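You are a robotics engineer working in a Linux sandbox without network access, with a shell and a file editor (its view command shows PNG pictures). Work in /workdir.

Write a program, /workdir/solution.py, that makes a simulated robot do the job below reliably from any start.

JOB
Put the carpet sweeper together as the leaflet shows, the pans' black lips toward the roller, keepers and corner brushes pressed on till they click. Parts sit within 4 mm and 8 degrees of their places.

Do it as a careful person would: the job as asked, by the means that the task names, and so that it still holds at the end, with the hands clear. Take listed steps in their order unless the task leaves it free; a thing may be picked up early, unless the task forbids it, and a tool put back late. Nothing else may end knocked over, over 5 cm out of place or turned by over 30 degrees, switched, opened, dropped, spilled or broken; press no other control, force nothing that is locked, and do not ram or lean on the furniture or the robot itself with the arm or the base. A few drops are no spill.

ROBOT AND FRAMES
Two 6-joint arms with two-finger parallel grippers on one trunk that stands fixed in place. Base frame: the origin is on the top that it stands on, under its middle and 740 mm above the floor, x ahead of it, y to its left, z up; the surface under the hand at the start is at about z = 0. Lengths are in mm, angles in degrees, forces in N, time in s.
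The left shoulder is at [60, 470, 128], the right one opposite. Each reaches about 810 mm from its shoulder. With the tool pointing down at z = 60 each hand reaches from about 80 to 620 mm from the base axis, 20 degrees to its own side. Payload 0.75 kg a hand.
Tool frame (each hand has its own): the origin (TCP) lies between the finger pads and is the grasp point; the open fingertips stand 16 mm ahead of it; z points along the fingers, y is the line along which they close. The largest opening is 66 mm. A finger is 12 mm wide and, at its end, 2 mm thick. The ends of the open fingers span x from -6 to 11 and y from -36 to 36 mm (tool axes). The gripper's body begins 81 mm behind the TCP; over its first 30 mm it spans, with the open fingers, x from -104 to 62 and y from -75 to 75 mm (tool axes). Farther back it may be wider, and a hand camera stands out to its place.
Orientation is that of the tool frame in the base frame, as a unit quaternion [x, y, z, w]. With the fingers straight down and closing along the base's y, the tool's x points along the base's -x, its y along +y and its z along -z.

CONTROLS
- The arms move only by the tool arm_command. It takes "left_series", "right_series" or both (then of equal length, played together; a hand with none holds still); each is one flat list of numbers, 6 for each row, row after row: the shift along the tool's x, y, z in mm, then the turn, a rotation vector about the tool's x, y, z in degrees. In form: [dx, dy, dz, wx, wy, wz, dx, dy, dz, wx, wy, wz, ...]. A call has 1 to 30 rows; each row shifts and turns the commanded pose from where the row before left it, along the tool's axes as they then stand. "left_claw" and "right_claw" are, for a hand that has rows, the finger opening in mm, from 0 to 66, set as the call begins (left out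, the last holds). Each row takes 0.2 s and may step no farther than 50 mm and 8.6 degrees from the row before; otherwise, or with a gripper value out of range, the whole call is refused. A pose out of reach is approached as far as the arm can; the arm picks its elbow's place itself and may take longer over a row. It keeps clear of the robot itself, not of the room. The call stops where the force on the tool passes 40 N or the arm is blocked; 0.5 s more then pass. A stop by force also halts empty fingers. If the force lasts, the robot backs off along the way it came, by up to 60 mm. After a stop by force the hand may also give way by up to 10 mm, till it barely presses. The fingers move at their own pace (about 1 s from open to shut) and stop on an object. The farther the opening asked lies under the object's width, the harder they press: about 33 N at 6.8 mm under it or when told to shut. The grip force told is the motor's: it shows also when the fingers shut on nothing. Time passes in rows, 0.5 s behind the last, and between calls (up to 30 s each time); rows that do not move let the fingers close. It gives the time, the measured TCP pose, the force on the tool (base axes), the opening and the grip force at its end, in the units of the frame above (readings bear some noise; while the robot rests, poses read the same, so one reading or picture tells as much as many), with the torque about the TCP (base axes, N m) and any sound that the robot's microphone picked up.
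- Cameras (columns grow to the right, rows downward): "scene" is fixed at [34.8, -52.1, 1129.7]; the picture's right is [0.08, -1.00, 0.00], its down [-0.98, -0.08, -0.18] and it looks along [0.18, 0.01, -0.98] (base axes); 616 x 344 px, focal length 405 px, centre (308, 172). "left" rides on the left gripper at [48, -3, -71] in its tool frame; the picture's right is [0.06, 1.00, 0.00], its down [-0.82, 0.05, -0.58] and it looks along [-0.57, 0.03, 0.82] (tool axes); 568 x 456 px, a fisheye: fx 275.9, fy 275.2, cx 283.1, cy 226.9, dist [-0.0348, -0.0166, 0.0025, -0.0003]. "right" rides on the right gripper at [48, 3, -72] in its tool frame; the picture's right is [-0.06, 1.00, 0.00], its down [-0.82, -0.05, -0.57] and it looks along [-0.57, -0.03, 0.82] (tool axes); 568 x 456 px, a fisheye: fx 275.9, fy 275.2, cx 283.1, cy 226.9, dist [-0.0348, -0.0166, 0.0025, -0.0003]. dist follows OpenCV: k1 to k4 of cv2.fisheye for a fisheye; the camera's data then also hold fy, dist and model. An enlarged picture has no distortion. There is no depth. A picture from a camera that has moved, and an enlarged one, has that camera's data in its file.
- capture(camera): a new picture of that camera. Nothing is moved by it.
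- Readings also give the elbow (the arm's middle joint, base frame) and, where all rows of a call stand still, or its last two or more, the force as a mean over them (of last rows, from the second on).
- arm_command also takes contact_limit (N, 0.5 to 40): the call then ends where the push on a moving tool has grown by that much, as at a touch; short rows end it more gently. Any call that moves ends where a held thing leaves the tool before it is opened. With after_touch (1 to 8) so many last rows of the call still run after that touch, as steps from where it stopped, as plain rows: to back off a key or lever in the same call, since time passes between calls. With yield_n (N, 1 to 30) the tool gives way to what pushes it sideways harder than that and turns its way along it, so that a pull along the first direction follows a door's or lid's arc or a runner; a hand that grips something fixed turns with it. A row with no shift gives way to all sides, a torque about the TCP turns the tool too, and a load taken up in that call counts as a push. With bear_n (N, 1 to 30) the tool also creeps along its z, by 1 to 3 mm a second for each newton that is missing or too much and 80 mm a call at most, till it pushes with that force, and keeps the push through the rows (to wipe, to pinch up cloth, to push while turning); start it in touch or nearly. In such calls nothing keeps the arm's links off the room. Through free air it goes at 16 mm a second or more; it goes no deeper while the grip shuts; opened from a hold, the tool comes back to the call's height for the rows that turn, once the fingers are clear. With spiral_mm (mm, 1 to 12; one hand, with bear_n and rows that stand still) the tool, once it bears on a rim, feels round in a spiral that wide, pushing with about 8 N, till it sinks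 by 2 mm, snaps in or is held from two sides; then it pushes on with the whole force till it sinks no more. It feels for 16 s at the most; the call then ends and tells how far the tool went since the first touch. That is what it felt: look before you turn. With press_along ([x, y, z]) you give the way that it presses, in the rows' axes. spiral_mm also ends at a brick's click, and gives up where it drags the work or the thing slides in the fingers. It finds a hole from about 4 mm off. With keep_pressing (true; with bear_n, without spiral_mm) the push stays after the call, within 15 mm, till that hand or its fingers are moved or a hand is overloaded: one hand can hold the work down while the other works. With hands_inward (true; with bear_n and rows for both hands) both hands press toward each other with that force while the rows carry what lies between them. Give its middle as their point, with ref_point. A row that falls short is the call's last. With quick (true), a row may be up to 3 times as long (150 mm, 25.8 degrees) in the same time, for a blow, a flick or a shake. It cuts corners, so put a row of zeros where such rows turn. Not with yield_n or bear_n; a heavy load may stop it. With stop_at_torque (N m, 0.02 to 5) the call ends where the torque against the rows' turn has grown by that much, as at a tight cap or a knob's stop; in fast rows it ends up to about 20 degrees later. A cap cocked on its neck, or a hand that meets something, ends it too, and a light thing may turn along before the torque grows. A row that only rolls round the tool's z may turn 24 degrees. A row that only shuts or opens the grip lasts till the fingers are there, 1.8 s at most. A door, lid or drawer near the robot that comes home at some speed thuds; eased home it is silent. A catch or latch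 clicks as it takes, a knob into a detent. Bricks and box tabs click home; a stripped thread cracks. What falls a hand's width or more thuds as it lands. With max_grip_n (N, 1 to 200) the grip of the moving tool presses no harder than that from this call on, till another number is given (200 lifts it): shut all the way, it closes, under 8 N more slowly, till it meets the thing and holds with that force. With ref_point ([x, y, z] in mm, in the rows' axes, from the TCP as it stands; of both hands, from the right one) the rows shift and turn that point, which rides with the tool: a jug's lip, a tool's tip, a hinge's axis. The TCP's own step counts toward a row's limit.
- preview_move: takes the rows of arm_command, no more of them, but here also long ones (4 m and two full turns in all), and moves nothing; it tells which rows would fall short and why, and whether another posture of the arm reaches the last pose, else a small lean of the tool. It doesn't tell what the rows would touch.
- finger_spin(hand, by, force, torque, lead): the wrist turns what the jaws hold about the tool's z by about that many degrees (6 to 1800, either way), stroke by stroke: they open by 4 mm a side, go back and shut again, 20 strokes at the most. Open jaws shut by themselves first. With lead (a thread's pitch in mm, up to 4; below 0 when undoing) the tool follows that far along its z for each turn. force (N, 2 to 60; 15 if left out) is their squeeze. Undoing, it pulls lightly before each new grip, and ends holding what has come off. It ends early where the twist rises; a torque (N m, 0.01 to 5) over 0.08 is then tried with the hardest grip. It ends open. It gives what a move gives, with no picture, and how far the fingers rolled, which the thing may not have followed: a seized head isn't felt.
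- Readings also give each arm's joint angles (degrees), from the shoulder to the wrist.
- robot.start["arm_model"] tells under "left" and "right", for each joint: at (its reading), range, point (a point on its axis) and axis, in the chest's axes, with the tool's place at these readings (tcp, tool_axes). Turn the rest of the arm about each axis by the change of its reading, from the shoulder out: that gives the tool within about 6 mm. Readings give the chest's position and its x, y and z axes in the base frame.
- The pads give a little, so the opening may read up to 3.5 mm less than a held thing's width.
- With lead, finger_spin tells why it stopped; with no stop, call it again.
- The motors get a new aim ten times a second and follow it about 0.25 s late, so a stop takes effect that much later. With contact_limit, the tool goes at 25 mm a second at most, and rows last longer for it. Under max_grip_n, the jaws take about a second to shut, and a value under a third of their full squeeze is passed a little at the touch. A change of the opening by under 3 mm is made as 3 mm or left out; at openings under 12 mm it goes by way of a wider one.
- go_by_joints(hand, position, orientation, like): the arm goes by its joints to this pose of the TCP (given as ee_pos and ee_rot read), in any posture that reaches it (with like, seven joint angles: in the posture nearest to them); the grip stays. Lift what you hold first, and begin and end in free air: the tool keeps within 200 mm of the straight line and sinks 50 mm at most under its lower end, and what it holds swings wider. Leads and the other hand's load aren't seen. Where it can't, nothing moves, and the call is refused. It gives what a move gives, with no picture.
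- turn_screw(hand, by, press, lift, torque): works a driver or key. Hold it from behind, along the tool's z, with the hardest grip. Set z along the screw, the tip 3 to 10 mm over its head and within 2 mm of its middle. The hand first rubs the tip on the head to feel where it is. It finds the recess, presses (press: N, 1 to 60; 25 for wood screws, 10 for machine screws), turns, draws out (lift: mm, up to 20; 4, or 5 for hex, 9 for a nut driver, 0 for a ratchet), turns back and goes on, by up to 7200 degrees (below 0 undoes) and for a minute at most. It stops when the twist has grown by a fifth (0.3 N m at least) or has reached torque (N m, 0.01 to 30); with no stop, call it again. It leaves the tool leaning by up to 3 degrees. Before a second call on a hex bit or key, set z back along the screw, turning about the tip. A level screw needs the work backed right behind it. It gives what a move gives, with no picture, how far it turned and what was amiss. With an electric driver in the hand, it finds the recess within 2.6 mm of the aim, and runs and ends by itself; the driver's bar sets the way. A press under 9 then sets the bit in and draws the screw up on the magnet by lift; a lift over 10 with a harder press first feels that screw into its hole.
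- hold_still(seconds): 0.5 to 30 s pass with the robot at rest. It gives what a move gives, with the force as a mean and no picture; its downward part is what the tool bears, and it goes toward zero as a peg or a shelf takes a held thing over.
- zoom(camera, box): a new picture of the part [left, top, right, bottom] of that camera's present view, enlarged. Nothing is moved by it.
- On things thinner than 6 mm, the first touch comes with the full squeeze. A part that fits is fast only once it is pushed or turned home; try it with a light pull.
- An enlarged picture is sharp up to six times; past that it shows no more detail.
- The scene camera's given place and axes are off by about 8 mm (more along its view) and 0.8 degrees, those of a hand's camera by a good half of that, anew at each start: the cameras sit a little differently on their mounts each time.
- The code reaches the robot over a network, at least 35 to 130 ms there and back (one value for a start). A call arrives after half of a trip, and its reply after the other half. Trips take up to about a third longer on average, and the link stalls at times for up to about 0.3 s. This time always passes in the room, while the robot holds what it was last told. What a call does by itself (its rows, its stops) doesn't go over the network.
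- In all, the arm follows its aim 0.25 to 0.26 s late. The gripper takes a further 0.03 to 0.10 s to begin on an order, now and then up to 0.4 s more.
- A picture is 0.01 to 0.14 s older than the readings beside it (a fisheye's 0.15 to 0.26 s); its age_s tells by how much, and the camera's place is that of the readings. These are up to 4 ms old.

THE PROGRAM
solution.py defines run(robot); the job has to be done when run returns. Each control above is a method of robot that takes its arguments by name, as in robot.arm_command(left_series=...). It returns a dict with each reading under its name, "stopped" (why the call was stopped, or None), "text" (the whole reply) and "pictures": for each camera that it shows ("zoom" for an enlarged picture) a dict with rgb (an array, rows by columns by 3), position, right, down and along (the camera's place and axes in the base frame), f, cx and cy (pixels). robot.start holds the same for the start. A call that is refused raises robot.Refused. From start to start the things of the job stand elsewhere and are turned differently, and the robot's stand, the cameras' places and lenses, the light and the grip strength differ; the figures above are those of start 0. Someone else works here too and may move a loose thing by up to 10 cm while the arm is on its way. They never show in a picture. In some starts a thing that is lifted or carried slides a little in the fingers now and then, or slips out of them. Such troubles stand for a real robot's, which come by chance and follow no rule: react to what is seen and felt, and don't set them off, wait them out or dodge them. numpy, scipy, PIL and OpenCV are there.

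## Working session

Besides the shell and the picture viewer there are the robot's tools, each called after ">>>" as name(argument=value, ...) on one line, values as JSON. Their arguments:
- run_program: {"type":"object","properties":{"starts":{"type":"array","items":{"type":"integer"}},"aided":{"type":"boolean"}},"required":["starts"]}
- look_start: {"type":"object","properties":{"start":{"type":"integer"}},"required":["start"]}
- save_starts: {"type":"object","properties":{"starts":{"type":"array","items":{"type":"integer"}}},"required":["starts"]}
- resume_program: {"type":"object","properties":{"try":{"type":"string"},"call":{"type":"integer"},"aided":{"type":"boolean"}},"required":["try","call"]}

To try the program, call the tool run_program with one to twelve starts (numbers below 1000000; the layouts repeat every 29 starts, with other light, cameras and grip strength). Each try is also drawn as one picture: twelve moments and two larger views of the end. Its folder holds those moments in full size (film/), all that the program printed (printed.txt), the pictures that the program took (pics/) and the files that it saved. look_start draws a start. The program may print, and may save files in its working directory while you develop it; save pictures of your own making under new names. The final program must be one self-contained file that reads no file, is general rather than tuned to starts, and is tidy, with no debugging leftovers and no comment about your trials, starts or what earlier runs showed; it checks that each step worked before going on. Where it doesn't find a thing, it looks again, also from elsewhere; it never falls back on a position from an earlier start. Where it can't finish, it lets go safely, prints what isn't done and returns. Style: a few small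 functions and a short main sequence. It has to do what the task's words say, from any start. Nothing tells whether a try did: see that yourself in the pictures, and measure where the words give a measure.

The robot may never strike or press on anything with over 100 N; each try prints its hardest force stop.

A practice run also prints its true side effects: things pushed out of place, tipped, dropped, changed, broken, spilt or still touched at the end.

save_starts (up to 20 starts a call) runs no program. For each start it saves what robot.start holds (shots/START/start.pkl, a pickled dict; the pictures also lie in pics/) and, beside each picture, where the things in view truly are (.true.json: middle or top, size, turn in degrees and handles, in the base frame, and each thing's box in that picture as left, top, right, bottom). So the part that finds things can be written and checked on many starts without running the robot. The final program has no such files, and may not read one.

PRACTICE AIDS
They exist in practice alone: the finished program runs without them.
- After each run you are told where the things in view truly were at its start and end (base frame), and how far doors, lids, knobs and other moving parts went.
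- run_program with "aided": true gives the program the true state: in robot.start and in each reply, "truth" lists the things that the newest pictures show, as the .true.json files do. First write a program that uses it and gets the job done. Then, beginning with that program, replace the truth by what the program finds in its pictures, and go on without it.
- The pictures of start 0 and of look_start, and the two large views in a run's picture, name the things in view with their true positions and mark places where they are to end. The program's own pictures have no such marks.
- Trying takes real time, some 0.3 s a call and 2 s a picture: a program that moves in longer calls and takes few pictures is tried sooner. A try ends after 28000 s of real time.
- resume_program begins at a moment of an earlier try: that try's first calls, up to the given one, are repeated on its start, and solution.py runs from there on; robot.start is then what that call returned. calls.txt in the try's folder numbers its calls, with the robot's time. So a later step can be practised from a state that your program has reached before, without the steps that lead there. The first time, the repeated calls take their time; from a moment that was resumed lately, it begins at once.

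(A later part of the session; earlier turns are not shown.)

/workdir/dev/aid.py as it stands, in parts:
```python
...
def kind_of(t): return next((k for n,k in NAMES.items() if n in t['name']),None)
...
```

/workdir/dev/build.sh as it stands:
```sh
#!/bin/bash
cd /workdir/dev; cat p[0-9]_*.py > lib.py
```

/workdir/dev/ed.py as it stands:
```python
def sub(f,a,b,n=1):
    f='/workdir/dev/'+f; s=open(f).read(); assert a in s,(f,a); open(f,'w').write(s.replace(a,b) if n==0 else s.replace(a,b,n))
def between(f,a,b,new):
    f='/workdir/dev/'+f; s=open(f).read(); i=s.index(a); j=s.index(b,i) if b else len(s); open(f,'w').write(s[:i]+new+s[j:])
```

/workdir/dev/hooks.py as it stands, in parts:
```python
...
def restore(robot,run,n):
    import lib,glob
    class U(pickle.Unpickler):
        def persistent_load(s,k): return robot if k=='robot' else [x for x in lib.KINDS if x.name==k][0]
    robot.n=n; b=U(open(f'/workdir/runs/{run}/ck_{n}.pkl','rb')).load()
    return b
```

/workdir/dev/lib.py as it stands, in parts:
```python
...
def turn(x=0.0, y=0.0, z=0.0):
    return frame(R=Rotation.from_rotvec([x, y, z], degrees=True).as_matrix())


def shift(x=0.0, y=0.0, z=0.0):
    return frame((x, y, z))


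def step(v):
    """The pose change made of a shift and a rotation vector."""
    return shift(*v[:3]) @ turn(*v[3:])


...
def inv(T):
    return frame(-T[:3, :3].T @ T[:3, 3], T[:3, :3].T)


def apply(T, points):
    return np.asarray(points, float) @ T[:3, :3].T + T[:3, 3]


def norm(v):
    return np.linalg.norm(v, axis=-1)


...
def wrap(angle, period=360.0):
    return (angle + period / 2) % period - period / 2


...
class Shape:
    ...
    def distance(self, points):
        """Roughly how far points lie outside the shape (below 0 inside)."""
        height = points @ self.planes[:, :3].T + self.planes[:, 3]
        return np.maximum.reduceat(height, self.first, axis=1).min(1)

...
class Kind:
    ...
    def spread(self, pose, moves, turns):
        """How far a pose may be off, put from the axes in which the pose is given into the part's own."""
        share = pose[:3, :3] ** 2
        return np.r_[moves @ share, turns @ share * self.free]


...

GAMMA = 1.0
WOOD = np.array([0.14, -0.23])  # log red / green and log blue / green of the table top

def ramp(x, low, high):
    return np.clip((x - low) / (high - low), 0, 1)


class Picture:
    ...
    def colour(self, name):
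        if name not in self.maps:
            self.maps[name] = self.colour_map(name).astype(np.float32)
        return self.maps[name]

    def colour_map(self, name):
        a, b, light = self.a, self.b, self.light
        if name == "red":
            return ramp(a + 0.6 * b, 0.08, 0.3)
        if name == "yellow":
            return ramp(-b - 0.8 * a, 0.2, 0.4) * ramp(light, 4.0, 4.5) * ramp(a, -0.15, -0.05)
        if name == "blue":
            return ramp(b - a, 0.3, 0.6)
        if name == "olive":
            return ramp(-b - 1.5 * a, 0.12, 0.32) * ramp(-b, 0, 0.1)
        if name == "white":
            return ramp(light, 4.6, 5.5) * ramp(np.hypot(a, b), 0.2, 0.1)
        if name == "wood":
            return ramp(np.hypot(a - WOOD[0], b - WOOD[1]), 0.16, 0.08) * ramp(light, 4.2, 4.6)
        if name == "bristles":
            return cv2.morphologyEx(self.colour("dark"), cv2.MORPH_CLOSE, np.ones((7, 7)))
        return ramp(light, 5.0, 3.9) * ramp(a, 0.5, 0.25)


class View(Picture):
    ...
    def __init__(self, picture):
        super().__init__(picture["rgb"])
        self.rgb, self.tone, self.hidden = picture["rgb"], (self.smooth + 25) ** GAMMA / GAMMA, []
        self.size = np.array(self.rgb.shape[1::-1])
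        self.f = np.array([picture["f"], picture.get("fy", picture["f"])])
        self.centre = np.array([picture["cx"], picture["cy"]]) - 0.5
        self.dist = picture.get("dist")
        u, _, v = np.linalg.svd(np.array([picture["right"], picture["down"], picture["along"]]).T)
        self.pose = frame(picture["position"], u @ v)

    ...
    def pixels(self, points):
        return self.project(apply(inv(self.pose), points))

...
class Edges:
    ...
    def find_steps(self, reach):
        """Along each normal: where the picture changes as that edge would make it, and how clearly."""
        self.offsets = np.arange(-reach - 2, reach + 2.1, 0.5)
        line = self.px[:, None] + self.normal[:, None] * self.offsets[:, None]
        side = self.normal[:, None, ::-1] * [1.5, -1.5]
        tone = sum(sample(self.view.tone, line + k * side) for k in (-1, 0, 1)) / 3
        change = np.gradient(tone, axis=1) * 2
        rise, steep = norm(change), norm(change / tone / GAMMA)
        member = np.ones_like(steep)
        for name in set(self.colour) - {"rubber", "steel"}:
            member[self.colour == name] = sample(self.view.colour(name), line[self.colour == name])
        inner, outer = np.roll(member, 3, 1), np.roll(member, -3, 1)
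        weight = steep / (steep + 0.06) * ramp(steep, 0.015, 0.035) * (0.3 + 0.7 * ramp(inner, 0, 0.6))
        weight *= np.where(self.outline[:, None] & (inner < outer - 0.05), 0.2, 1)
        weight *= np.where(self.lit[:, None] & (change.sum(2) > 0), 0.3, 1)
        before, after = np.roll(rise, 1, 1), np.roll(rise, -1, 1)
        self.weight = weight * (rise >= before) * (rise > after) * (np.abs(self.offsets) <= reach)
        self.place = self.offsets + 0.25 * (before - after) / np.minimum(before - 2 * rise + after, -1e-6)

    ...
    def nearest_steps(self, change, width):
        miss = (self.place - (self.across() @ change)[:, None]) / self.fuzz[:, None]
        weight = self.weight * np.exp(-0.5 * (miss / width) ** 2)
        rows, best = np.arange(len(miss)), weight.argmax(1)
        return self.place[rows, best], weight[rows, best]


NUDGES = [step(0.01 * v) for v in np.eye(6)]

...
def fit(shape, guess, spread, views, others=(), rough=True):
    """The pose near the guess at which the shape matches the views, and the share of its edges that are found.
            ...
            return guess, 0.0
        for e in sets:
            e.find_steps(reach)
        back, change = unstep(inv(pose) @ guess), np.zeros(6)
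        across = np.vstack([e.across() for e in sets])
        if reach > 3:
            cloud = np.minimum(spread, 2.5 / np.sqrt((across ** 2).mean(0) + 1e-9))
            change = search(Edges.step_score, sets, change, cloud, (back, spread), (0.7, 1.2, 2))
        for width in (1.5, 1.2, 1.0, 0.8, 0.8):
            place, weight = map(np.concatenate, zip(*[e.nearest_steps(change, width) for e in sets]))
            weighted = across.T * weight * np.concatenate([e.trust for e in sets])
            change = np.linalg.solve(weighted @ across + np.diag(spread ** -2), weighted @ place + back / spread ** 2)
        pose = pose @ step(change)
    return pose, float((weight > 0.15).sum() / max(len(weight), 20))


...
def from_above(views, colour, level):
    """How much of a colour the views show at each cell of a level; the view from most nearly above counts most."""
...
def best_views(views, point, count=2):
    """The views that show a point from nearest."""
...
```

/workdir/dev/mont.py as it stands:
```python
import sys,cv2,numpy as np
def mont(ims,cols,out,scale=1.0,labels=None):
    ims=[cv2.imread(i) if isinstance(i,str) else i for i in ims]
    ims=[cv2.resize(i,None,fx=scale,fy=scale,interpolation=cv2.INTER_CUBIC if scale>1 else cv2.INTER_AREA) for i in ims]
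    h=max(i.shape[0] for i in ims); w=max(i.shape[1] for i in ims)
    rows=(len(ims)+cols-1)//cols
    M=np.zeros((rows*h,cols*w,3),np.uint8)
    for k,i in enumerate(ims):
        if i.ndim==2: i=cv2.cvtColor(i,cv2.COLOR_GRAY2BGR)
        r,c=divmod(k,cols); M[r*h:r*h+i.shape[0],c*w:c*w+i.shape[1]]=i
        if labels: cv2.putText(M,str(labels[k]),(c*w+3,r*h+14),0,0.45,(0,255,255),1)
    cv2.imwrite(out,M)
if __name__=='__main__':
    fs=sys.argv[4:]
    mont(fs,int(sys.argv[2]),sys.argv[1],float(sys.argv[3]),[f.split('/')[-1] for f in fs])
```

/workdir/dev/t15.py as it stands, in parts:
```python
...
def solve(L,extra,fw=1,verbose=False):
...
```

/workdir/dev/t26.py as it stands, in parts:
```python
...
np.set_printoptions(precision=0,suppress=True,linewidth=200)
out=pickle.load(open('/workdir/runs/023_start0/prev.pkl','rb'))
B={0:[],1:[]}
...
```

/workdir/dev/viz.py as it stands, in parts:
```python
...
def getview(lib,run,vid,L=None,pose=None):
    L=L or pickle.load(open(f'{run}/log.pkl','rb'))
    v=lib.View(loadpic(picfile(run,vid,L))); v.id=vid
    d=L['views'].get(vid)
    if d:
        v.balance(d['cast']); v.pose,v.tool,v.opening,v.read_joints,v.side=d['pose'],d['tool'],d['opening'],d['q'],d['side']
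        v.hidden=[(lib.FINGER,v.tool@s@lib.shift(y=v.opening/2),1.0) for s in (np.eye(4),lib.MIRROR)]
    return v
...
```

>>> run_program(starts=[116,117,118,119,120,121,122,123], aided=true)

```text
start 116: the program ran to its end; ended at 131 s after 73 calls; force stops 0; side effects: none; picture: runs/024_start116/film.png
truly, at the start (base frame, mm): carpet sweeper housing middle [347.0, -9.0, 24.0], turned -91.0 degrees; brush roller middle [467.0, 300.0, 29.0], turned -90.0 degrees; sweeper comb middle [403.0, 300.0, 31.0], turned -90.0 degrees; dust pan middle [475.0, -310.0, 30.0], turned -90.0 degrees; sweeper wheel middle [309.0, -214.0, 31.0], turned -90.0 degrees; sweeper wheel middle [309.0, -278.0, 31.0], turned -90.0 degrees; sweeper comb middle [358.0, 300.0, 31.0], turned -90.0 degrees; dust pan middle [388.0, -310.0, 30.0], turned -90.0 degrees; sweeper wheel middle [309.0, -342.0, 31.0], turned -90.0 degrees; sweeper wheel middle [309.0, -406.0, 31.0], turned -90.0 degrees; axle keeper middle [107.0, 170.0, 12.0], turned 7.0 degrees; corner brush middle [119.0, -230.0, 12.0], turned -152.0 degrees; corner brush middle [218.0, -426.0, 16.0], turned -1.0 degrees; axle keeper middle [232.0, 344.0, 15.0], turned 82.0 degrees; corner brush middle [461.0, -194.0, 16.0], turned 106.0 degrees; corner brush middle [86.0, -348.0, 12.0], turned 110.0 degrees
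truly, at the end (base frame, mm): carpet sweeper housing middle [347.0, -9.0, 24.0], turned -91.0 degrees; brush roller middle [467.0, 300.0, 29.0], turned -90.0 degrees; sweeper comb middle [403.0, 300.0, 31.0], turned -90.0 degrees; dust pan middle [475.0, -310.0, 30.0], turned -90.0 degrees; sweeper wheel middle [309.0, -214.0, 31.0], turned -90.0 degrees; sweeper wheel middle [309.0, -278.0, 31.0], turned -90.0 degrees; sweeper comb middle [358.0, 300.0, 31.0], turned -90.0 degrees; dust pan middle [388.0, -310.0, 30.0], turned -90.0 degrees; sweeper wheel middle [309.0, -342.0, 31.0], turned -90.0 degrees; sweeper wheel middle [309.0, -406.0, 31.0], turned -90.0 degrees; axle keeper middle [107.0, 170.0, 12.0], turned 7.0 degrees; corner brush middle [119.0, -230.0, 12.0], turned -152.0 degrees; corner brush middle [218.0, -426.0, 16.0], turned -1.0 degrees; axle keeper middle [232.0, 344.0, 15.0], turned 82.0 degrees; corner brush middle [461.0, -194.0, 16.0], turned 106.0 degrees; corner brush middle [86.0, -348.0, 12.0], turned 110.0 degrees

start 117: the program ran to its end; ended at 141 s after 73 calls; force stops 0; side effects: none; picture: runs/024_start117/film.png
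truly, at the start (base frame, mm): carpet sweeper housing middle [341.0, 15.0, 24.0], turned -89.0 degrees; brush roller middle [460.0, 320.0, 29.0], turned -93.0 degrees; sweeper comb middle [396.0, 324.0, 31.0], turned -93.0 degrees; dust pan middle [475.0, -310.0, 30.0], turned -90.0 degrees; sweeper wheel middle [309.0, -214.0, 31.0], turned -90.0 degrees; sweeper wheel middle [309.0, -278.0, 31.0], turned -90.0 degrees; sweeper comb middle [351.0, 326.0, 31.0], turned -93.0 degrees; dust pan middle [388.0, -310.0, 30.0], turned -90.0 degrees; sweeper wheel middle [309.0, -342.0, 31.0], turned -90.0 degrees; sweeper wheel middle [309.0, -406.0, 31.0], turned -90.0 degrees; axle keeper middle [549.0, 315.0, 14.0], turned -152.0 degrees; corner brush middle [192.0, -102.0, 12.0], turned 31.0 degrees; corner brush middle [171.0, -287.0, 12.0], turned 175.0 degrees; axle keeper middle [109.0, -34.0, 12.0], turned 8.0 degrees; corner brush middle [118.0, -192.0, 12.0], turned -124.0 degrees; corner brush middle [225.0, -214.0, 16.0], turned -71.0 degrees
truly, at the end (base frame, mm): carpet sweeper housing middle [341.0, 15.0, 24.0], turned -89.0 degrees; brush roller middle [460.0, 320.0, 29.0], turned -93.0 degrees; sweeper comb middle [396.0, 324.0, 31.0], turned -93.0 degrees; dust pan middle [475.0, -310.0, 30.0], turned -90.0 degrees; sweeper wheel middle [309.0, -214.0, 31.0], turned -90.0 degrees; sweeper wheel middle [309.0, -278.0, 31.0], turned -90.0 degrees; sweeper comb middle [351.0, 326.0, 31.0], turned -93.0 degrees; dust pan middle [388.0, -310.0, 30.0], turned -90.0 degrees; sweeper wheel middle [309.0, -342.0, 31.0], turned -90.0 degrees; sweeper wheel middle [309.0, -406.0, 31.0], turned -90.0 degrees; axle keeper middle [549.0, 315.0, 14.0],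 turned -152.0 degrees; corner brush middle [192.0, -102.0, 12.0], turned 31.0 degrees; corner brush middle [171.0, -287.0, 12.0], turned 175.0 degrees; axle keeper middle [109.0, -34.0, 12.0], turned 8.0 degrees; corner brush middle [118.0, -192.0, 12.0], turned -124.0 degrees; corner brush middle [225.0, -214.0, 16.0], turned -71.0 degrees

start 118: the program ran to its end; ended at 135 s after 73 calls; force stops 0; side effects: none; picture: runs/024_start118/film.png
truly, at the start (base frame, mm): carpet sweeper housing middle [332.0, 2.0, 24.0], turned -91.0 degrees; brush roller middle [467.0, 300.0, 29.0], turned -90.0 degrees; sweeper comb middle [403.0, 300.0, 31.0], turned -90.0 degrees; dust pan middle [476.0, -341.0, 30.0], turned -91.0 degrees; sweeper wheel middle [309.0, -214.0, 31.0], turned -90.0 degrees; sweeper wheel middle [309.0, -278.0, 31.0], turned -90.0 degrees; sweeper comb middle [358.0, 300.0, 31.0], turned -90.0 degrees; dust pan middle [35.0, -261.0, 26.0], turned 107.0 degrees; sweeper wheel middle [309.0, -342.0, 31.0], turned -90.0 degrees; sweeper wheel middle [309.0, -406.0, 31.0], turned -90.0 degrees; axle keeper middle [207.0, 187.0, 15.0], turned -90.0 degrees; corner brush middle [314.0, -480.0, 12.0], turned -22.0 degrees; corner brush middle [486.0, -68.0, 12.0], turned -156.0 degrees; axle keeper middle [66.0, 299.0, 12.0], turned -7.0 degrees; corner brush middle [156.0, -197.0, 12.0], turned -84.0 degrees; corner brush middle [217.0, -383.0, 16.0], turned 61.0 degrees
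truly, at the end (base frame, mm): carpet sweeper housing middle [332.0, 2.0, 24.0], turned -91.0 degrees; brush roller middle [467.0, 300.0, 29.0], turned -90.0 degrees; sweeper comb middle [403.0, 300.0, 31.0], turned -90.0 degrees; dust pan middle [476.0, -341.0, 30.0], turned -91.0 degrees; sweeper wheel middle [309.0, -214.0, 31.0], turned -90.0 degrees; sweeper wheel middle [309.0, -278.0, 31.0], turned -90.0 degrees; sweeper comb middle [358.0, 300.0, 31.0], turned -90.0 degrees; dust pan middle [35.0, -261.0, 26.0], turned 107.0 degrees; sweeper wheel middle [309.0, -342.0, 31.0], turned -90.0 degrees; sweeper wheel middle [309.0, -406.0, 31.0], turned -90.0 degrees; axle keeper middle [207.0, 187.0, 15.0], turned -90.0 degrees; corner brush middle [314.0, -480.0, 12.0], turned -22.0 degrees; corner brush middle [486.0, -68.0, 12.0], turned -156.0 degrees; axle keeper middle [66.0, 299.0, 12.0], turned -7.0 degrees; corner brush middle [156.0, -197.0, 12.0], turned -84.0 degrees; corner brush middle [217.0, -383.0, 16.0], turned 61.0 degrees

start 119: the program ran to its end; ended at 135 s after 73 calls; force stops 0; side effects: none; picture: runs/024_start119/film.png
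truly, at the start (base frame, mm): carpet sweeper housing middle [328.0, -4.0, 24.0], turned -87.0 degrees; brush roller middle [468.0, 300.0, 29.0], turned -90.0 degrees; sweeper comb middle [403.0, 300.0, 31.0], turned -90.0 degrees; dust pan middle [475.0, -310.0, 30.0], turned -90.0 degrees; sweeper wheel middle [309.0, -214.0, 31.0], turned -90.0 degrees; sweeper wheel middle [309.0, -278.0, 31.0], turned -90.0 degrees; sweeper comb middle [358.0, 300.0, 31.0], turned -90.0 degrees; dust pan middle [388.0, -310.0, 30.0], turned -90.0 degrees; sweeper wheel middle [309.0, -342.0, 31.0], turned -90.0 degrees; sweeper wheel middle [309.0, -406.0, 31.0], turned -90.0 degrees; axle keeper middle [311.0, 140.0, 6.0], turned -86.0 degrees; corner brush middle [137.0, -36.0, 12.0], turned -93.0 degrees; corner brush middle [173.0, -390.0, 12.0], turned -67.0 degrees; axle keeper middle [216.0, 346.0, 15.0], turned 139.0 degrees; corner brush middle [357.0, -514.0, 12.0], turned -20.0 degrees; corner brush middle [131.0, -221.0, 12.0], turned -168.0 degrees
truly, at the end (base frame, mm): carpet sweeper housing middle [328.0, -4.0, 24.0], turned -87.0 degrees; brush roller middle [468.0, 300.0, 29.0], turned -90.0 degrees; sweeper comb middle [403.0, 300.0, 31.0], turned -90.0 degrees; dust pan middle [475.0, -310.0, 30.0], turned -90.0 degrees; sweeper wheel middle [309.0, -214.0, 31.0], turned -90.0 degrees; sweeper wheel middle [309.0, -278.0, 31.0], turned -90.0 degrees; sweeper comb middle [358.0, 300.0, 31.0], turned -90.0 degrees; dust pan middle [388.0, -310.0, 30.0], turned -90.0 degrees; sweeper wheel middle [309.0, -342.0, 31.0], turned -90.0 degrees; sweeper wheel middle [309.0, -406.0, 31.0], turned -90.0 degrees; axle keeper middle [311.0, 140.0, 6.0], turned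 -86.0 degrees; corner brush middle [137.0, -36.0, 12.0], turned -93.0 degrees; corner brush middle [173.0, -390.0, 12.0], turned -67.0 degrees; axle keeper middle [216.0, 346.0, 15.0], turned 139.0 degrees; corner brush middle [357.0, -514.0, 12.0], turned -20.0 degrees; corner brush middle [131.0, -221.0, 12.0], turned -168.0 degrees

start 120: the program ran to its end; ended at 133 s after 73 calls; force stops 0; side effects: none; picture: runs/024_start120/film.png
truly, at the start (base frame, mm): carpet sweeper housing middle [342.0, 10.0, 24.0], turned -94.0 degrees; brush roller middle [467.0, 300.0, 29.0], turned -90.0 degrees; sweeper comb middle [403.0, 300.0, 31.0], turned -90.0 degrees; dust pan middle [467.0, -346.0, 30.0], turned 92.0 degrees; sweeper wheel middle [309.0, -214.0, 31.0], turned -90.0 degrees; sweeper wheel middle [309.0, -278.0, 31.0], turned -90.0 degrees; sweeper comb middle [358.0, 300.0, 31.0], turned -90.0 degrees; dust pan middle [388.0, -310.0, 30.0], turned -90.0 degrees; sweeper wheel middle [309.0, -342.0, 31.0], turned -90.0 degrees; sweeper wheel middle [309.0, -406.0, 31.0], turned -90.0 degrees; axle keeper middle [130.0, 110.0, 12.0], turned 161.0 degrees; corner brush middle [132.0, -133.0, 12.0], turned 103.0 degrees; corner brush middle [226.0, -398.0, 16.0], turned 145.0 degrees; axle keeper middle [216.0, 375.0, 15.0], turned 173.0 degrees; corner brush middle [164.0, -270.0, 12.0], turned -83.0 degrees; corner brush middle [237.0, -491.0, 12.0], turned -107.0 degrees
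truly, at the end (base frame, mm): carpet sweeper housing middle [342.0, 10.0, 24.0], turned -94.0 degrees; brush roller middle [467.0, 300.0, 29.0], turned -90.0 degrees; sweeper comb middle [403.0, 300.0, 31.0], turned -90.0 degrees; dust pan middle [467.0, -346.0, 30.0], turned 92.0 degrees; sweeper wheel middle [309.0, -214.0, 31.0], turned -90.0 degrees; sweeper wheel middle [309.0, -278.0, 31.0], turned -90.0 degrees; sweeper comb middle [358.0, 300.0, 31.0], turned -90.0 degrees; dust pan middle [388.0, -310.0, 30.0], turned -90.0 degrees; sweeper wheel middle [309.0, -342.0, 31.0], turned -90.0 degrees; sweeper wheel middle [309.0, -406.0, 31.0], turned -90.0 degrees; axle keeper middle [130.0, 110.0, 12.0], turned 161.0 degrees; corner brush middle [132.0, -133.0, 12.0], turned 103.0 degrees; corner brush middle [226.0, -398.0, 16.0], turned 145.0 degrees; axle keeper middle [216.0, 375.0, 15.0], turned 173.0 degrees; corner brush middle [164.0, -270.0, 12.0], turned -83.0 degrees; corner brush middle [237.0, -491.0, 12.0], turned -107.0 degrees

start 121: the program ran to its end; ended at 138 s after 73 calls; force stops 0; side effects: none; picture: runs/024_start121/film.png
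truly, at the start (base frame, mm): carpet sweeper housing middle [328.0, -11.0, 24.0], turned -90.0 degrees; brush roller middle [468.0, 300.0, 29.0], turned -90.0 degrees; sweeper comb middle [403.0, 300.0, 31.0], turned -90.0 degrees; dust pan middle [475.0, -310.0, 30.0], turned -90.0 degrees; sweeper wheel middle [309.0, -214.0, 31.0], turned -90.0 degrees; sweeper wheel middle [309.0, -278.0, 31.0], turned -90.0 degrees; sweeper comb middle [358.0, 300.0, 31.0], turned -90.0 degrees; dust pan middle [589.0, -334.0, 26.0], turned 87.0 degrees; sweeper wheel middle [309.0, -342.0, 31.0], turned -90.0 degrees; sweeper wheel middle [309.0, -406.0, 31.0], turned -90.0 degrees; axle keeper middle [198.0, 233.0, 14.0], turned 12.0 degrees; corner brush middle [371.0, -464.0, 12.0], turned -177.0 degrees; corner brush middle [68.0, -141.0, 12.0], turned 17.0 degrees; axle keeper middle [251.0, 300.0, 18.0], turned 0.0 degrees; corner brush middle [413.0, -192.0, 16.0], turned -5.0 degrees; corner brush middle [134.0, -166.0, 12.0], turned 167.0 degrees
truly, at the end (base frame, mm): carpet sweeper housing middle [328.0, -11.0, 24.0], turned -90.0 degrees; brush roller middle [468.0, 300.0, 29.0], turned -90.0 degrees; sweeper comb middle [403.0, 300.0, 31.0], turned -90.0 degrees; dust pan middle [475.0, -310.0, 30.0], turned -90.0 degrees; sweeper wheel middle [309.0, -214.0, 31.0], turned -90.0 degrees; sweeper wheel middle [309.0, -278.0, 31.0], turned -90.0 degrees; sweeper comb middle [358.0, 300.0, 31.0], turned -90.0 degrees; dust pan middle [589.0, -334.0, 26.0], turned 87.0 degrees; sweeper wheel middle [309.0, -342.0, 31.0], turned -90.0 degrees; sweeper wheel middle [309.0, -406.0, 31.0], turned -90.0 degrees; axle keeper middle [198.0, 233.0, 14.0], turned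 12.0 degrees; corner brush middle [371.0, -464.0, 12.0], turned -177.0 degrees; corner brush middle [68.0, -141.0, 12.0], turned 17.0 degrees; axle keeper middle [251.0, 300.0, 18.0], turned 0.0 degrees; corner brush middle [413.0, -192.0, 16.0], turned -5.0 degrees; corner brush middle [134.0, -166.0, 12.0], turned 167.0 degrees

start 122: the program ran to its end; ended at 136 s after 73 calls; force stops 0; side effects: none; picture: runs/024_start122/film.png
truly, at the start (base frame, mm): carpet sweeper housing middle [265.0, 54.0, 24.0], turned -94.0 degrees; brush roller middle [417.0, 350.0, 29.0], turned -90.0 degrees; sweeper comb middle [353.0, 350.0, 31.0], turned -90.0 degrees; dust pan middle [425.0, -260.0, 30.0], turned -90.0 degrees; sweeper wheel middle [259.0, -164.0, 31.0], turned -90.0 degrees; sweeper wheel middle [259.0, -228.0, 31.0], turned -90.0 degrees; sweeper comb middle [308.0, 350.0, 31.0], turned -90.0 degrees; dust pan middle [338.0, -260.0, 30.0], turned -90.0 degrees; sweeper wheel middle [259.0, -292.0, 31.0], turned -90.0 degrees; sweeper wheel middle [259.0, -356.0, 31.0], turned -90.0 degrees; axle keeper middle [72.0, 269.0, 12.0], turned -160.0 degrees; corner brush middle [430.0, 41.0, 12.0], turned 2.0 degrees; corner brush middle [221.0, -444.0, 12.0], turned -118.0 degrees; axle keeper middle [201.0, 350.0, 18.0], turned 0.0 degrees; corner brush middle [69.0, -207.0, 12.0], turned -149.0 degrees; parts tray middle [313.0, -260.0, 18.0], turned -90.0 degrees
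truly, at the end (base frame, mm): carpet sweeper housing middle [265.0, 54.0, 24.0], turned -94.0 degrees; brush roller middle [417.0, 350.0, 29.0], turned -90.0 degrees; sweeper comb middle [353.0, 350.0, 31.0], turned -90.0 degrees; dust pan middle [425.0, -260.0, 30.0], turned -90.0 degrees; sweeper wheel middle [259.0, -164.0, 31.0], turned -90.0 degrees; sweeper wheel middle [259.0, -228.0, 31.0], turned -90.0 degrees; sweeper comb middle [308.0, 350.0, 31.0], turned -90.0 degrees; dust pan middle [338.0, -260.0, 30.0], turned -90.0 degrees; sweeper wheel middle [259.0, -292.0, 31.0], turned -90.0 degrees; sweeper wheel middle [259.0, -356.0, 31.0], turned -90.0 degrees; axle keeper middle [72.0, 269.0, 12.0], turned -160.0 degrees; corner brush middle [430.0, 41.0, 12.0], turned 2.0 degrees; corner brush middle [221.0, -444.0, 12.0], turned -118.0 degrees; axle keeper middle [201.0, 350.0, 18.0], turned 0.0 degrees; corner brush middle [69.0, -207.0, 12.0], turned -149.0 degrees; corner brush middle [30.0, -100.0, 12.0], turned -160.0 degrees

start 123: the program ran to its end; ended at 137 s after 73 calls; force stops 0; side effects: none; picture: runs/024_start123/film.png
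truly, at the start (base frame, mm): carpet sweeper housing middle [337.0, 31.0, 24.0], turned -90.0 degrees; brush roller middle [467.0, 350.0, 29.0], turned -90.0 degrees; sweeper comb middle [403.0, 350.0, 31.0], turned -90.0 degrees; dust pan middle [412.0, -242.0, 30.0], turned 81.0 degrees; sweeper wheel middle [309.0, -164.0, 31.0], turned -90.0 degrees; sweeper wheel middle [309.0, -228.0, 31.0], turned -90.0 degrees; sweeper comb middle [358.0, 350.0, 31.0], turned -90.0 degrees; dust pan middle [46.0, -262.0, 26.0], turned 124.0 degrees; sweeper wheel middle [309.0, -292.0, 31.0], turned -90.0 degrees; sweeper wheel middle [309.0, -356.0, 31.0], turned -90.0 degrees; axle keeper middle [103.0, 112.0, 12.0], turned 146.0 degrees; corner brush middle [494.0, -13.0, 12.0], turned 14.0 degrees; corner brush middle [449.0, -375.0, 16.0], turned 34.0 degrees; axle keeper middle [239.0, 424.0, 15.0], turned -72.0 degrees; corner brush middle [247.0, -459.0, 12.0], turned 143.0 degrees; corner brush middle [117.0, -78.0, 12.0], turned -96.0 degrees
truly, at the end (base frame, mm): carpet sweeper housing middle [337.0, 31.0, 24.0], turned -90.0 degrees; brush roller middle [467.0, 350.0, 29.0], turned -90.0 degrees; sweeper comb middle [403.0, 350.0, 31.0], turned -90.0 degrees; dust pan middle [412.0, -242.0, 30.0], turned 81.0 degrees; sweeper wheel middle [309.0, -164.0, 31.0], turned -90.0 degrees; sweeper wheel middle [309.0, -228.0, 31.0], turned -90.0 degrees; sweeper comb middle [358.0, 350.0, 31.0], turned -90.0 degrees; dust pan middle [46.0, -262.0, 26.0], turned 124.0 degrees; sweeper wheel middle [309.0, -292.0, 31.0], turned -90.0 degrees; sweeper wheel middle [309.0, -356.0, 31.0], turned -90.0 degrees; axle keeper middle [103.0, 112.0, 12.0], turned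 146.0 degrees; corner brush middle [494.0, -13.0, 12.0], turned 14.0 degrees; corner brush middle [449.0, -375.0, 16.0], turned 34.0 degrees; axle keeper middle [239.0, 424.0, 15.0], turned -72.0 degrees; corner brush middle [247.0, -459.0, 12.0], turned 143.0 degrees; corner brush middle [117.0, -78.0, 12.0], turned -96.0 degrees
```

```bash
cd /workdir/dev; export OMP_NUM_THREADS=1 OPENBLAS_NUM_THREADS=1; cat > sv.py <<'E'
# survey data loader
import lib,glob,pickle,aid,sys,time
from lib import *
from viz import *
def load(run):
    run=glob.glob('/workdir/runs/'+run.replace('_','_start'))[0]; L=pickle.load(open(run+'/log.pkl','rb'))
    n0=L.get('survey',41); ids=[v for v in L['views'] if int(v.split('_')[0])>n0][:16]
    views=[getview(lib,run,v,L) for v in ids]; last=int(ids[-1].split('_')[0])
    T=[]
    for n in sorted(L['truth'],reverse=True):
        if n<=last:
            for t in L['truth'][n]:
                if not any(t['name']==u['name'] and norm(np.subtract(t['centre'],u['centre']))<8 for u in T): T.append(t)
    H=[f for f in L['fits'] if f['shape']=='HOUSING' and f['n']<=n0][-1]
    import hooks
    ck=sorted(glob.glob(run+'/ck_*.pkl'),key=lambda f:int(f.split('_')[-1][:-4]))[0]
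    class R: pass
    b=hooks.restore(R(),run.split('/')[-1],int(ck.split('_')[-1][:-4])); b.parts=[]
    h=[t for t in T if 'housing' in t['name']][0]; corr=b.housing@inv(shift(*h['centre'][:2])@turn(z=wrap(h['yaw']+90,180)))
    for t in T: t['at']=apply(corr,t['centre']); t['kind']=aid.kind_of(t)
    return b,views,[t for t in T if t['kind']]
RUNS=['020_%d'%s for s in(0,1,5,7,11,24)]+['024_%d'%s for s in range(116,124)]
def mosaic(views,level):
    ch=[]
    for k in range(3):
        for v in views: v.maps['c']=v.smooth[...,2-k].copy()
        ch.append(from_above(views,'c',level))
    return np.stack(ch,-1)[::-1,::-1].clip(0,255).astype(np.uint8)
E
python - <<'E'
from sv import *
ims=[]
for r in('024_118','024_122','020_24'):
    b,views,T=load(r); print(len(T)); ims.append(mosaic(views,20))
    m=[from_above(views,c,l)[::-1,::-1] for c,l in(('olive',22),('white',40),('dark',35))]
    ims.append((np.stack(m,-1)*255).astype(np.uint8))
mont(ims,2,'/workdir/out/a.png',1)
E
```

```text
15
15
15
```

View /workdir/out/a.png

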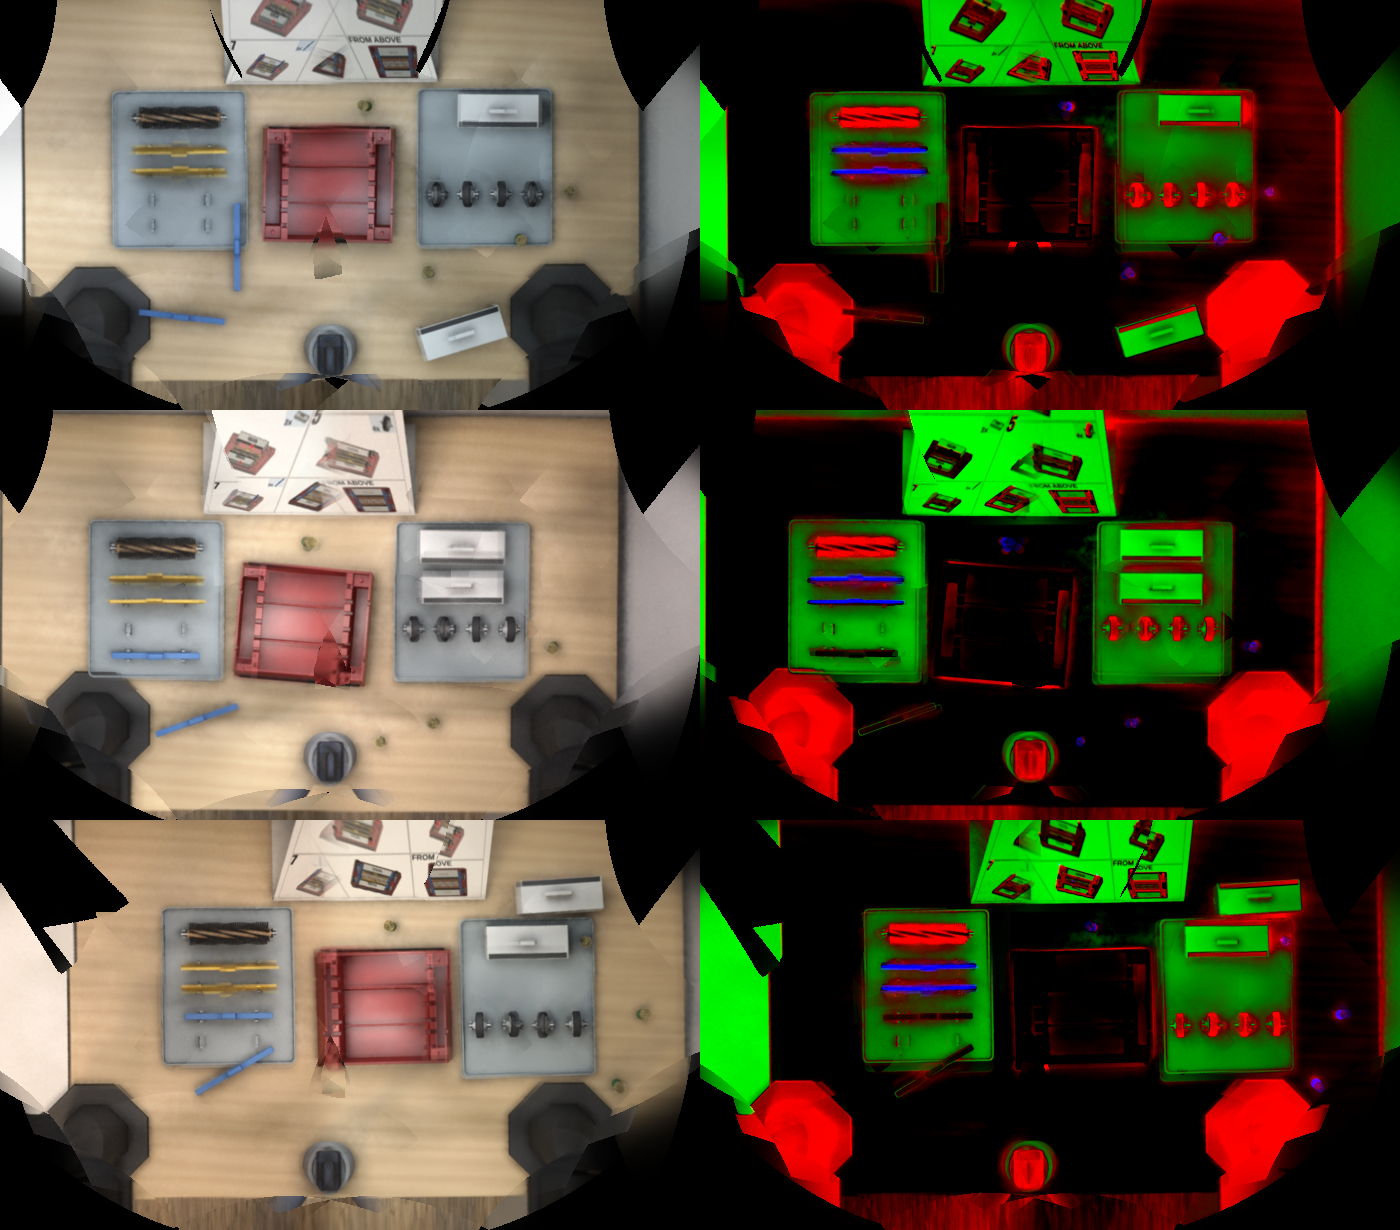

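```bash
cd /workdir/dev; export OMP_NUM_THREADS=1 OPENBLAS_NUM_THREADS=1; python - <<'E'
from sv import *
rows=[]
for r in RUNS:
    b,views,T=load(r); row=[]
    for t in [t for t in T if t['kind'] is BRUSH][:4]:
        for v in best_views(views,t['at'],2)[:2]:
            u,w=v.pixels([t['at']])[0].astype(int); 
            c=cv2.getRectSubPix(v.rgb[...,::-1].copy(),(44,44),(float(u),float(w))); m=cv2.getRectSubPix(v.colour('olive')*255,(44,44),(float(u),float(w)))
            row+= [c,np.dstack([m]*3).astype(np.uint8)]
    row+=[np.zeros((44,44,3),np.uint8)]*(16-len(row)); rows.append(np.hstack(row))
cv2.imwrite('/workdir/out/a.png',cv2.resize(np.vstack(rows),None,fx=2,fy=2,interpolation=cv2.INTER_CUBIC))
E
```

```text
(no output)
```

View /workdir/out/a.png

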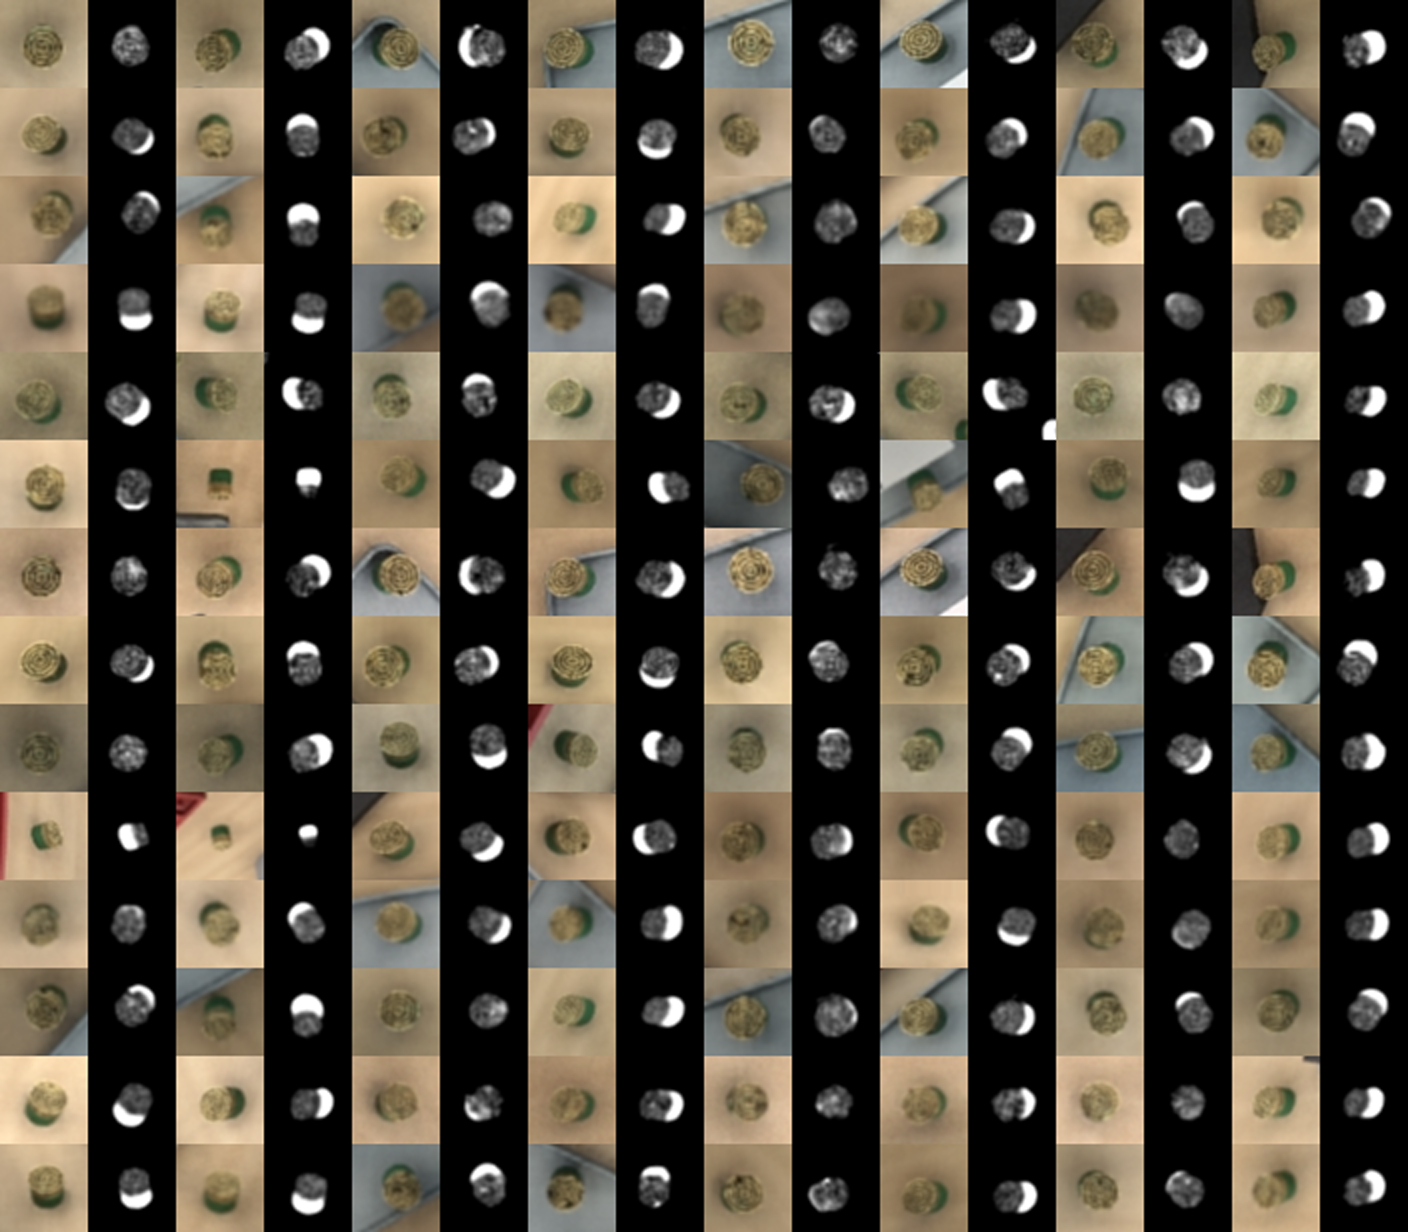

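```bash
cd /workdir/dev; export OMP_NUM_THREADS=1 OPENBLAS_NUM_THREADS=1; python - <<'E'
from ed import *
sub('p3_vision.py','ramp(-b - 1.5 * a, 0.12, 0.32)','ramp(-b - 1.5 * a, 0.08, 0.19)')
sub('p3_vision.py','GAMMA = 1.0\n','')
sub('p3_vision.py','(self.smooth + 25) ** GAMMA / GAMMA','self.smooth + 25')
sub('p3_vision.py','change / tone / GAMMA','change / tone')
between('p3_vision.py','        for width in (1.5, 1.2, 1.0, 0.8, 0.8):','    return pose, float','''        # Glare and blur make a thing look fatter or thinner; that is solved for as well, lest it pass for distance.
        across = np.c_[across, np.concatenate([e.outline * e.fuzz for e in sets])]
        trust, firmness = np.concatenate([e.trust for e in sets]), np.r_[spread, BIAS] ** -2
        for width in (1.5, 1.2, 1.0, 0.8, 0.8):
            place, weight = map(np.concatenate, zip(*[e.nearest_steps(change, width) for e in sets]))
            weighted = across.T * weight * trust
            change = np.linalg.solve(weighted @ across + np.diag(firmness), weighted @ place + np.r_[back, 0] * firmness)[:6]
        pose = pose @ step(change)
''')
sub('p3_vision.py','NUDGES = [','BIAS = 0.5\nNUDGES = [')
E
./build.sh; cat > t28.py <<'E'
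# refit logged part fits from a true-z guess; z error statistics by kind and distance, for two BIAS settings
import lib,aid,sys,pickle,collections
from lib import *
from viz import *
res=collections.defaultdict(list)
for r in sys.argv[1:]:
    run='/workdir/runs/'+r.replace('_','_start'); L=pickle.load(open(run+'/log.pkl','rb'))
    for f in L['fits']:
        if f['shape'] in(None,'HOUSING') or f['share']<.6 or len(f['views'])>1 or f['n'] not in L['truth']: continue
        k=getattr(lib,f['shape']); ts=[t for t in L['truth'][f['n']] if aid.kind_of(t) is k and norm(t['centre']-f['pose'][:3,3])<25 and t['tilt']<8]
        if not ts or len(res[k.name,0])>40*(sys.argv.index(r)): continue
        v=getview(lib,run,f['views'][0][0],L); g=f['pose'].copy(); g[2,3]=ts[0]['centre'][2]; d=norm(v.pose[:3,3]-g[:3,3])
        for i,bias in enumerate((.001,.5)):
            lib.BIAS=bias; T,q=fit(k.shape,g,k.spread(g,(2,2,2.5),(.5,.5,1)),[v],rough=False); res[k.name,i].append((d,T[2,3]-g[2,3],norm(T[:2,3]-f['pose'][:2,3])))
for k,v in res.items():
    v=np.array(v); print(k,[(s.sum(),v[s,1].mean().round(1),v[s,1].std().round(1)) for s in(v[:,0]<130,v[:,0]>=130) if s.any()],v[:,2].mean().round(2))
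E
python t28.py 020_1 020_7 020_0 | sed 's/np.int64//g; s/np.float64//g'
```

```text
('comb', 0) [((36), (2.3), (1.5)), ((18), (0.6), (0.9))] 0.53
('comb', 1) [((36), (0.4), (0.8)), ((18), (-0.3), (0.7))] 0.56
('pan', 0) [((16), (-0.4), (0.5)), ((12), (-0.4), (0.6))] 0.06
('pan', 1) [((16), (-0.4), (0.4)), ((12), (-0.3), (0.5))] 0.06
('corner brush', 0) [((40), (-0.7), (1.3)), ((26), (-2.2), (0.9))] 0.22
('corner brush', 1) [((40), (-0.6), (1.4)), ((26), (-2.2), (0.7))] 0.23
('keeper', 0) [((12), (-1.6), (0.6)), ((9), (-1.9), (0.7))] 0.16
('keeper', 1) [((12), (-1.2), (0.4)), ((9), (-1.4), (0.6))] 0.25
```

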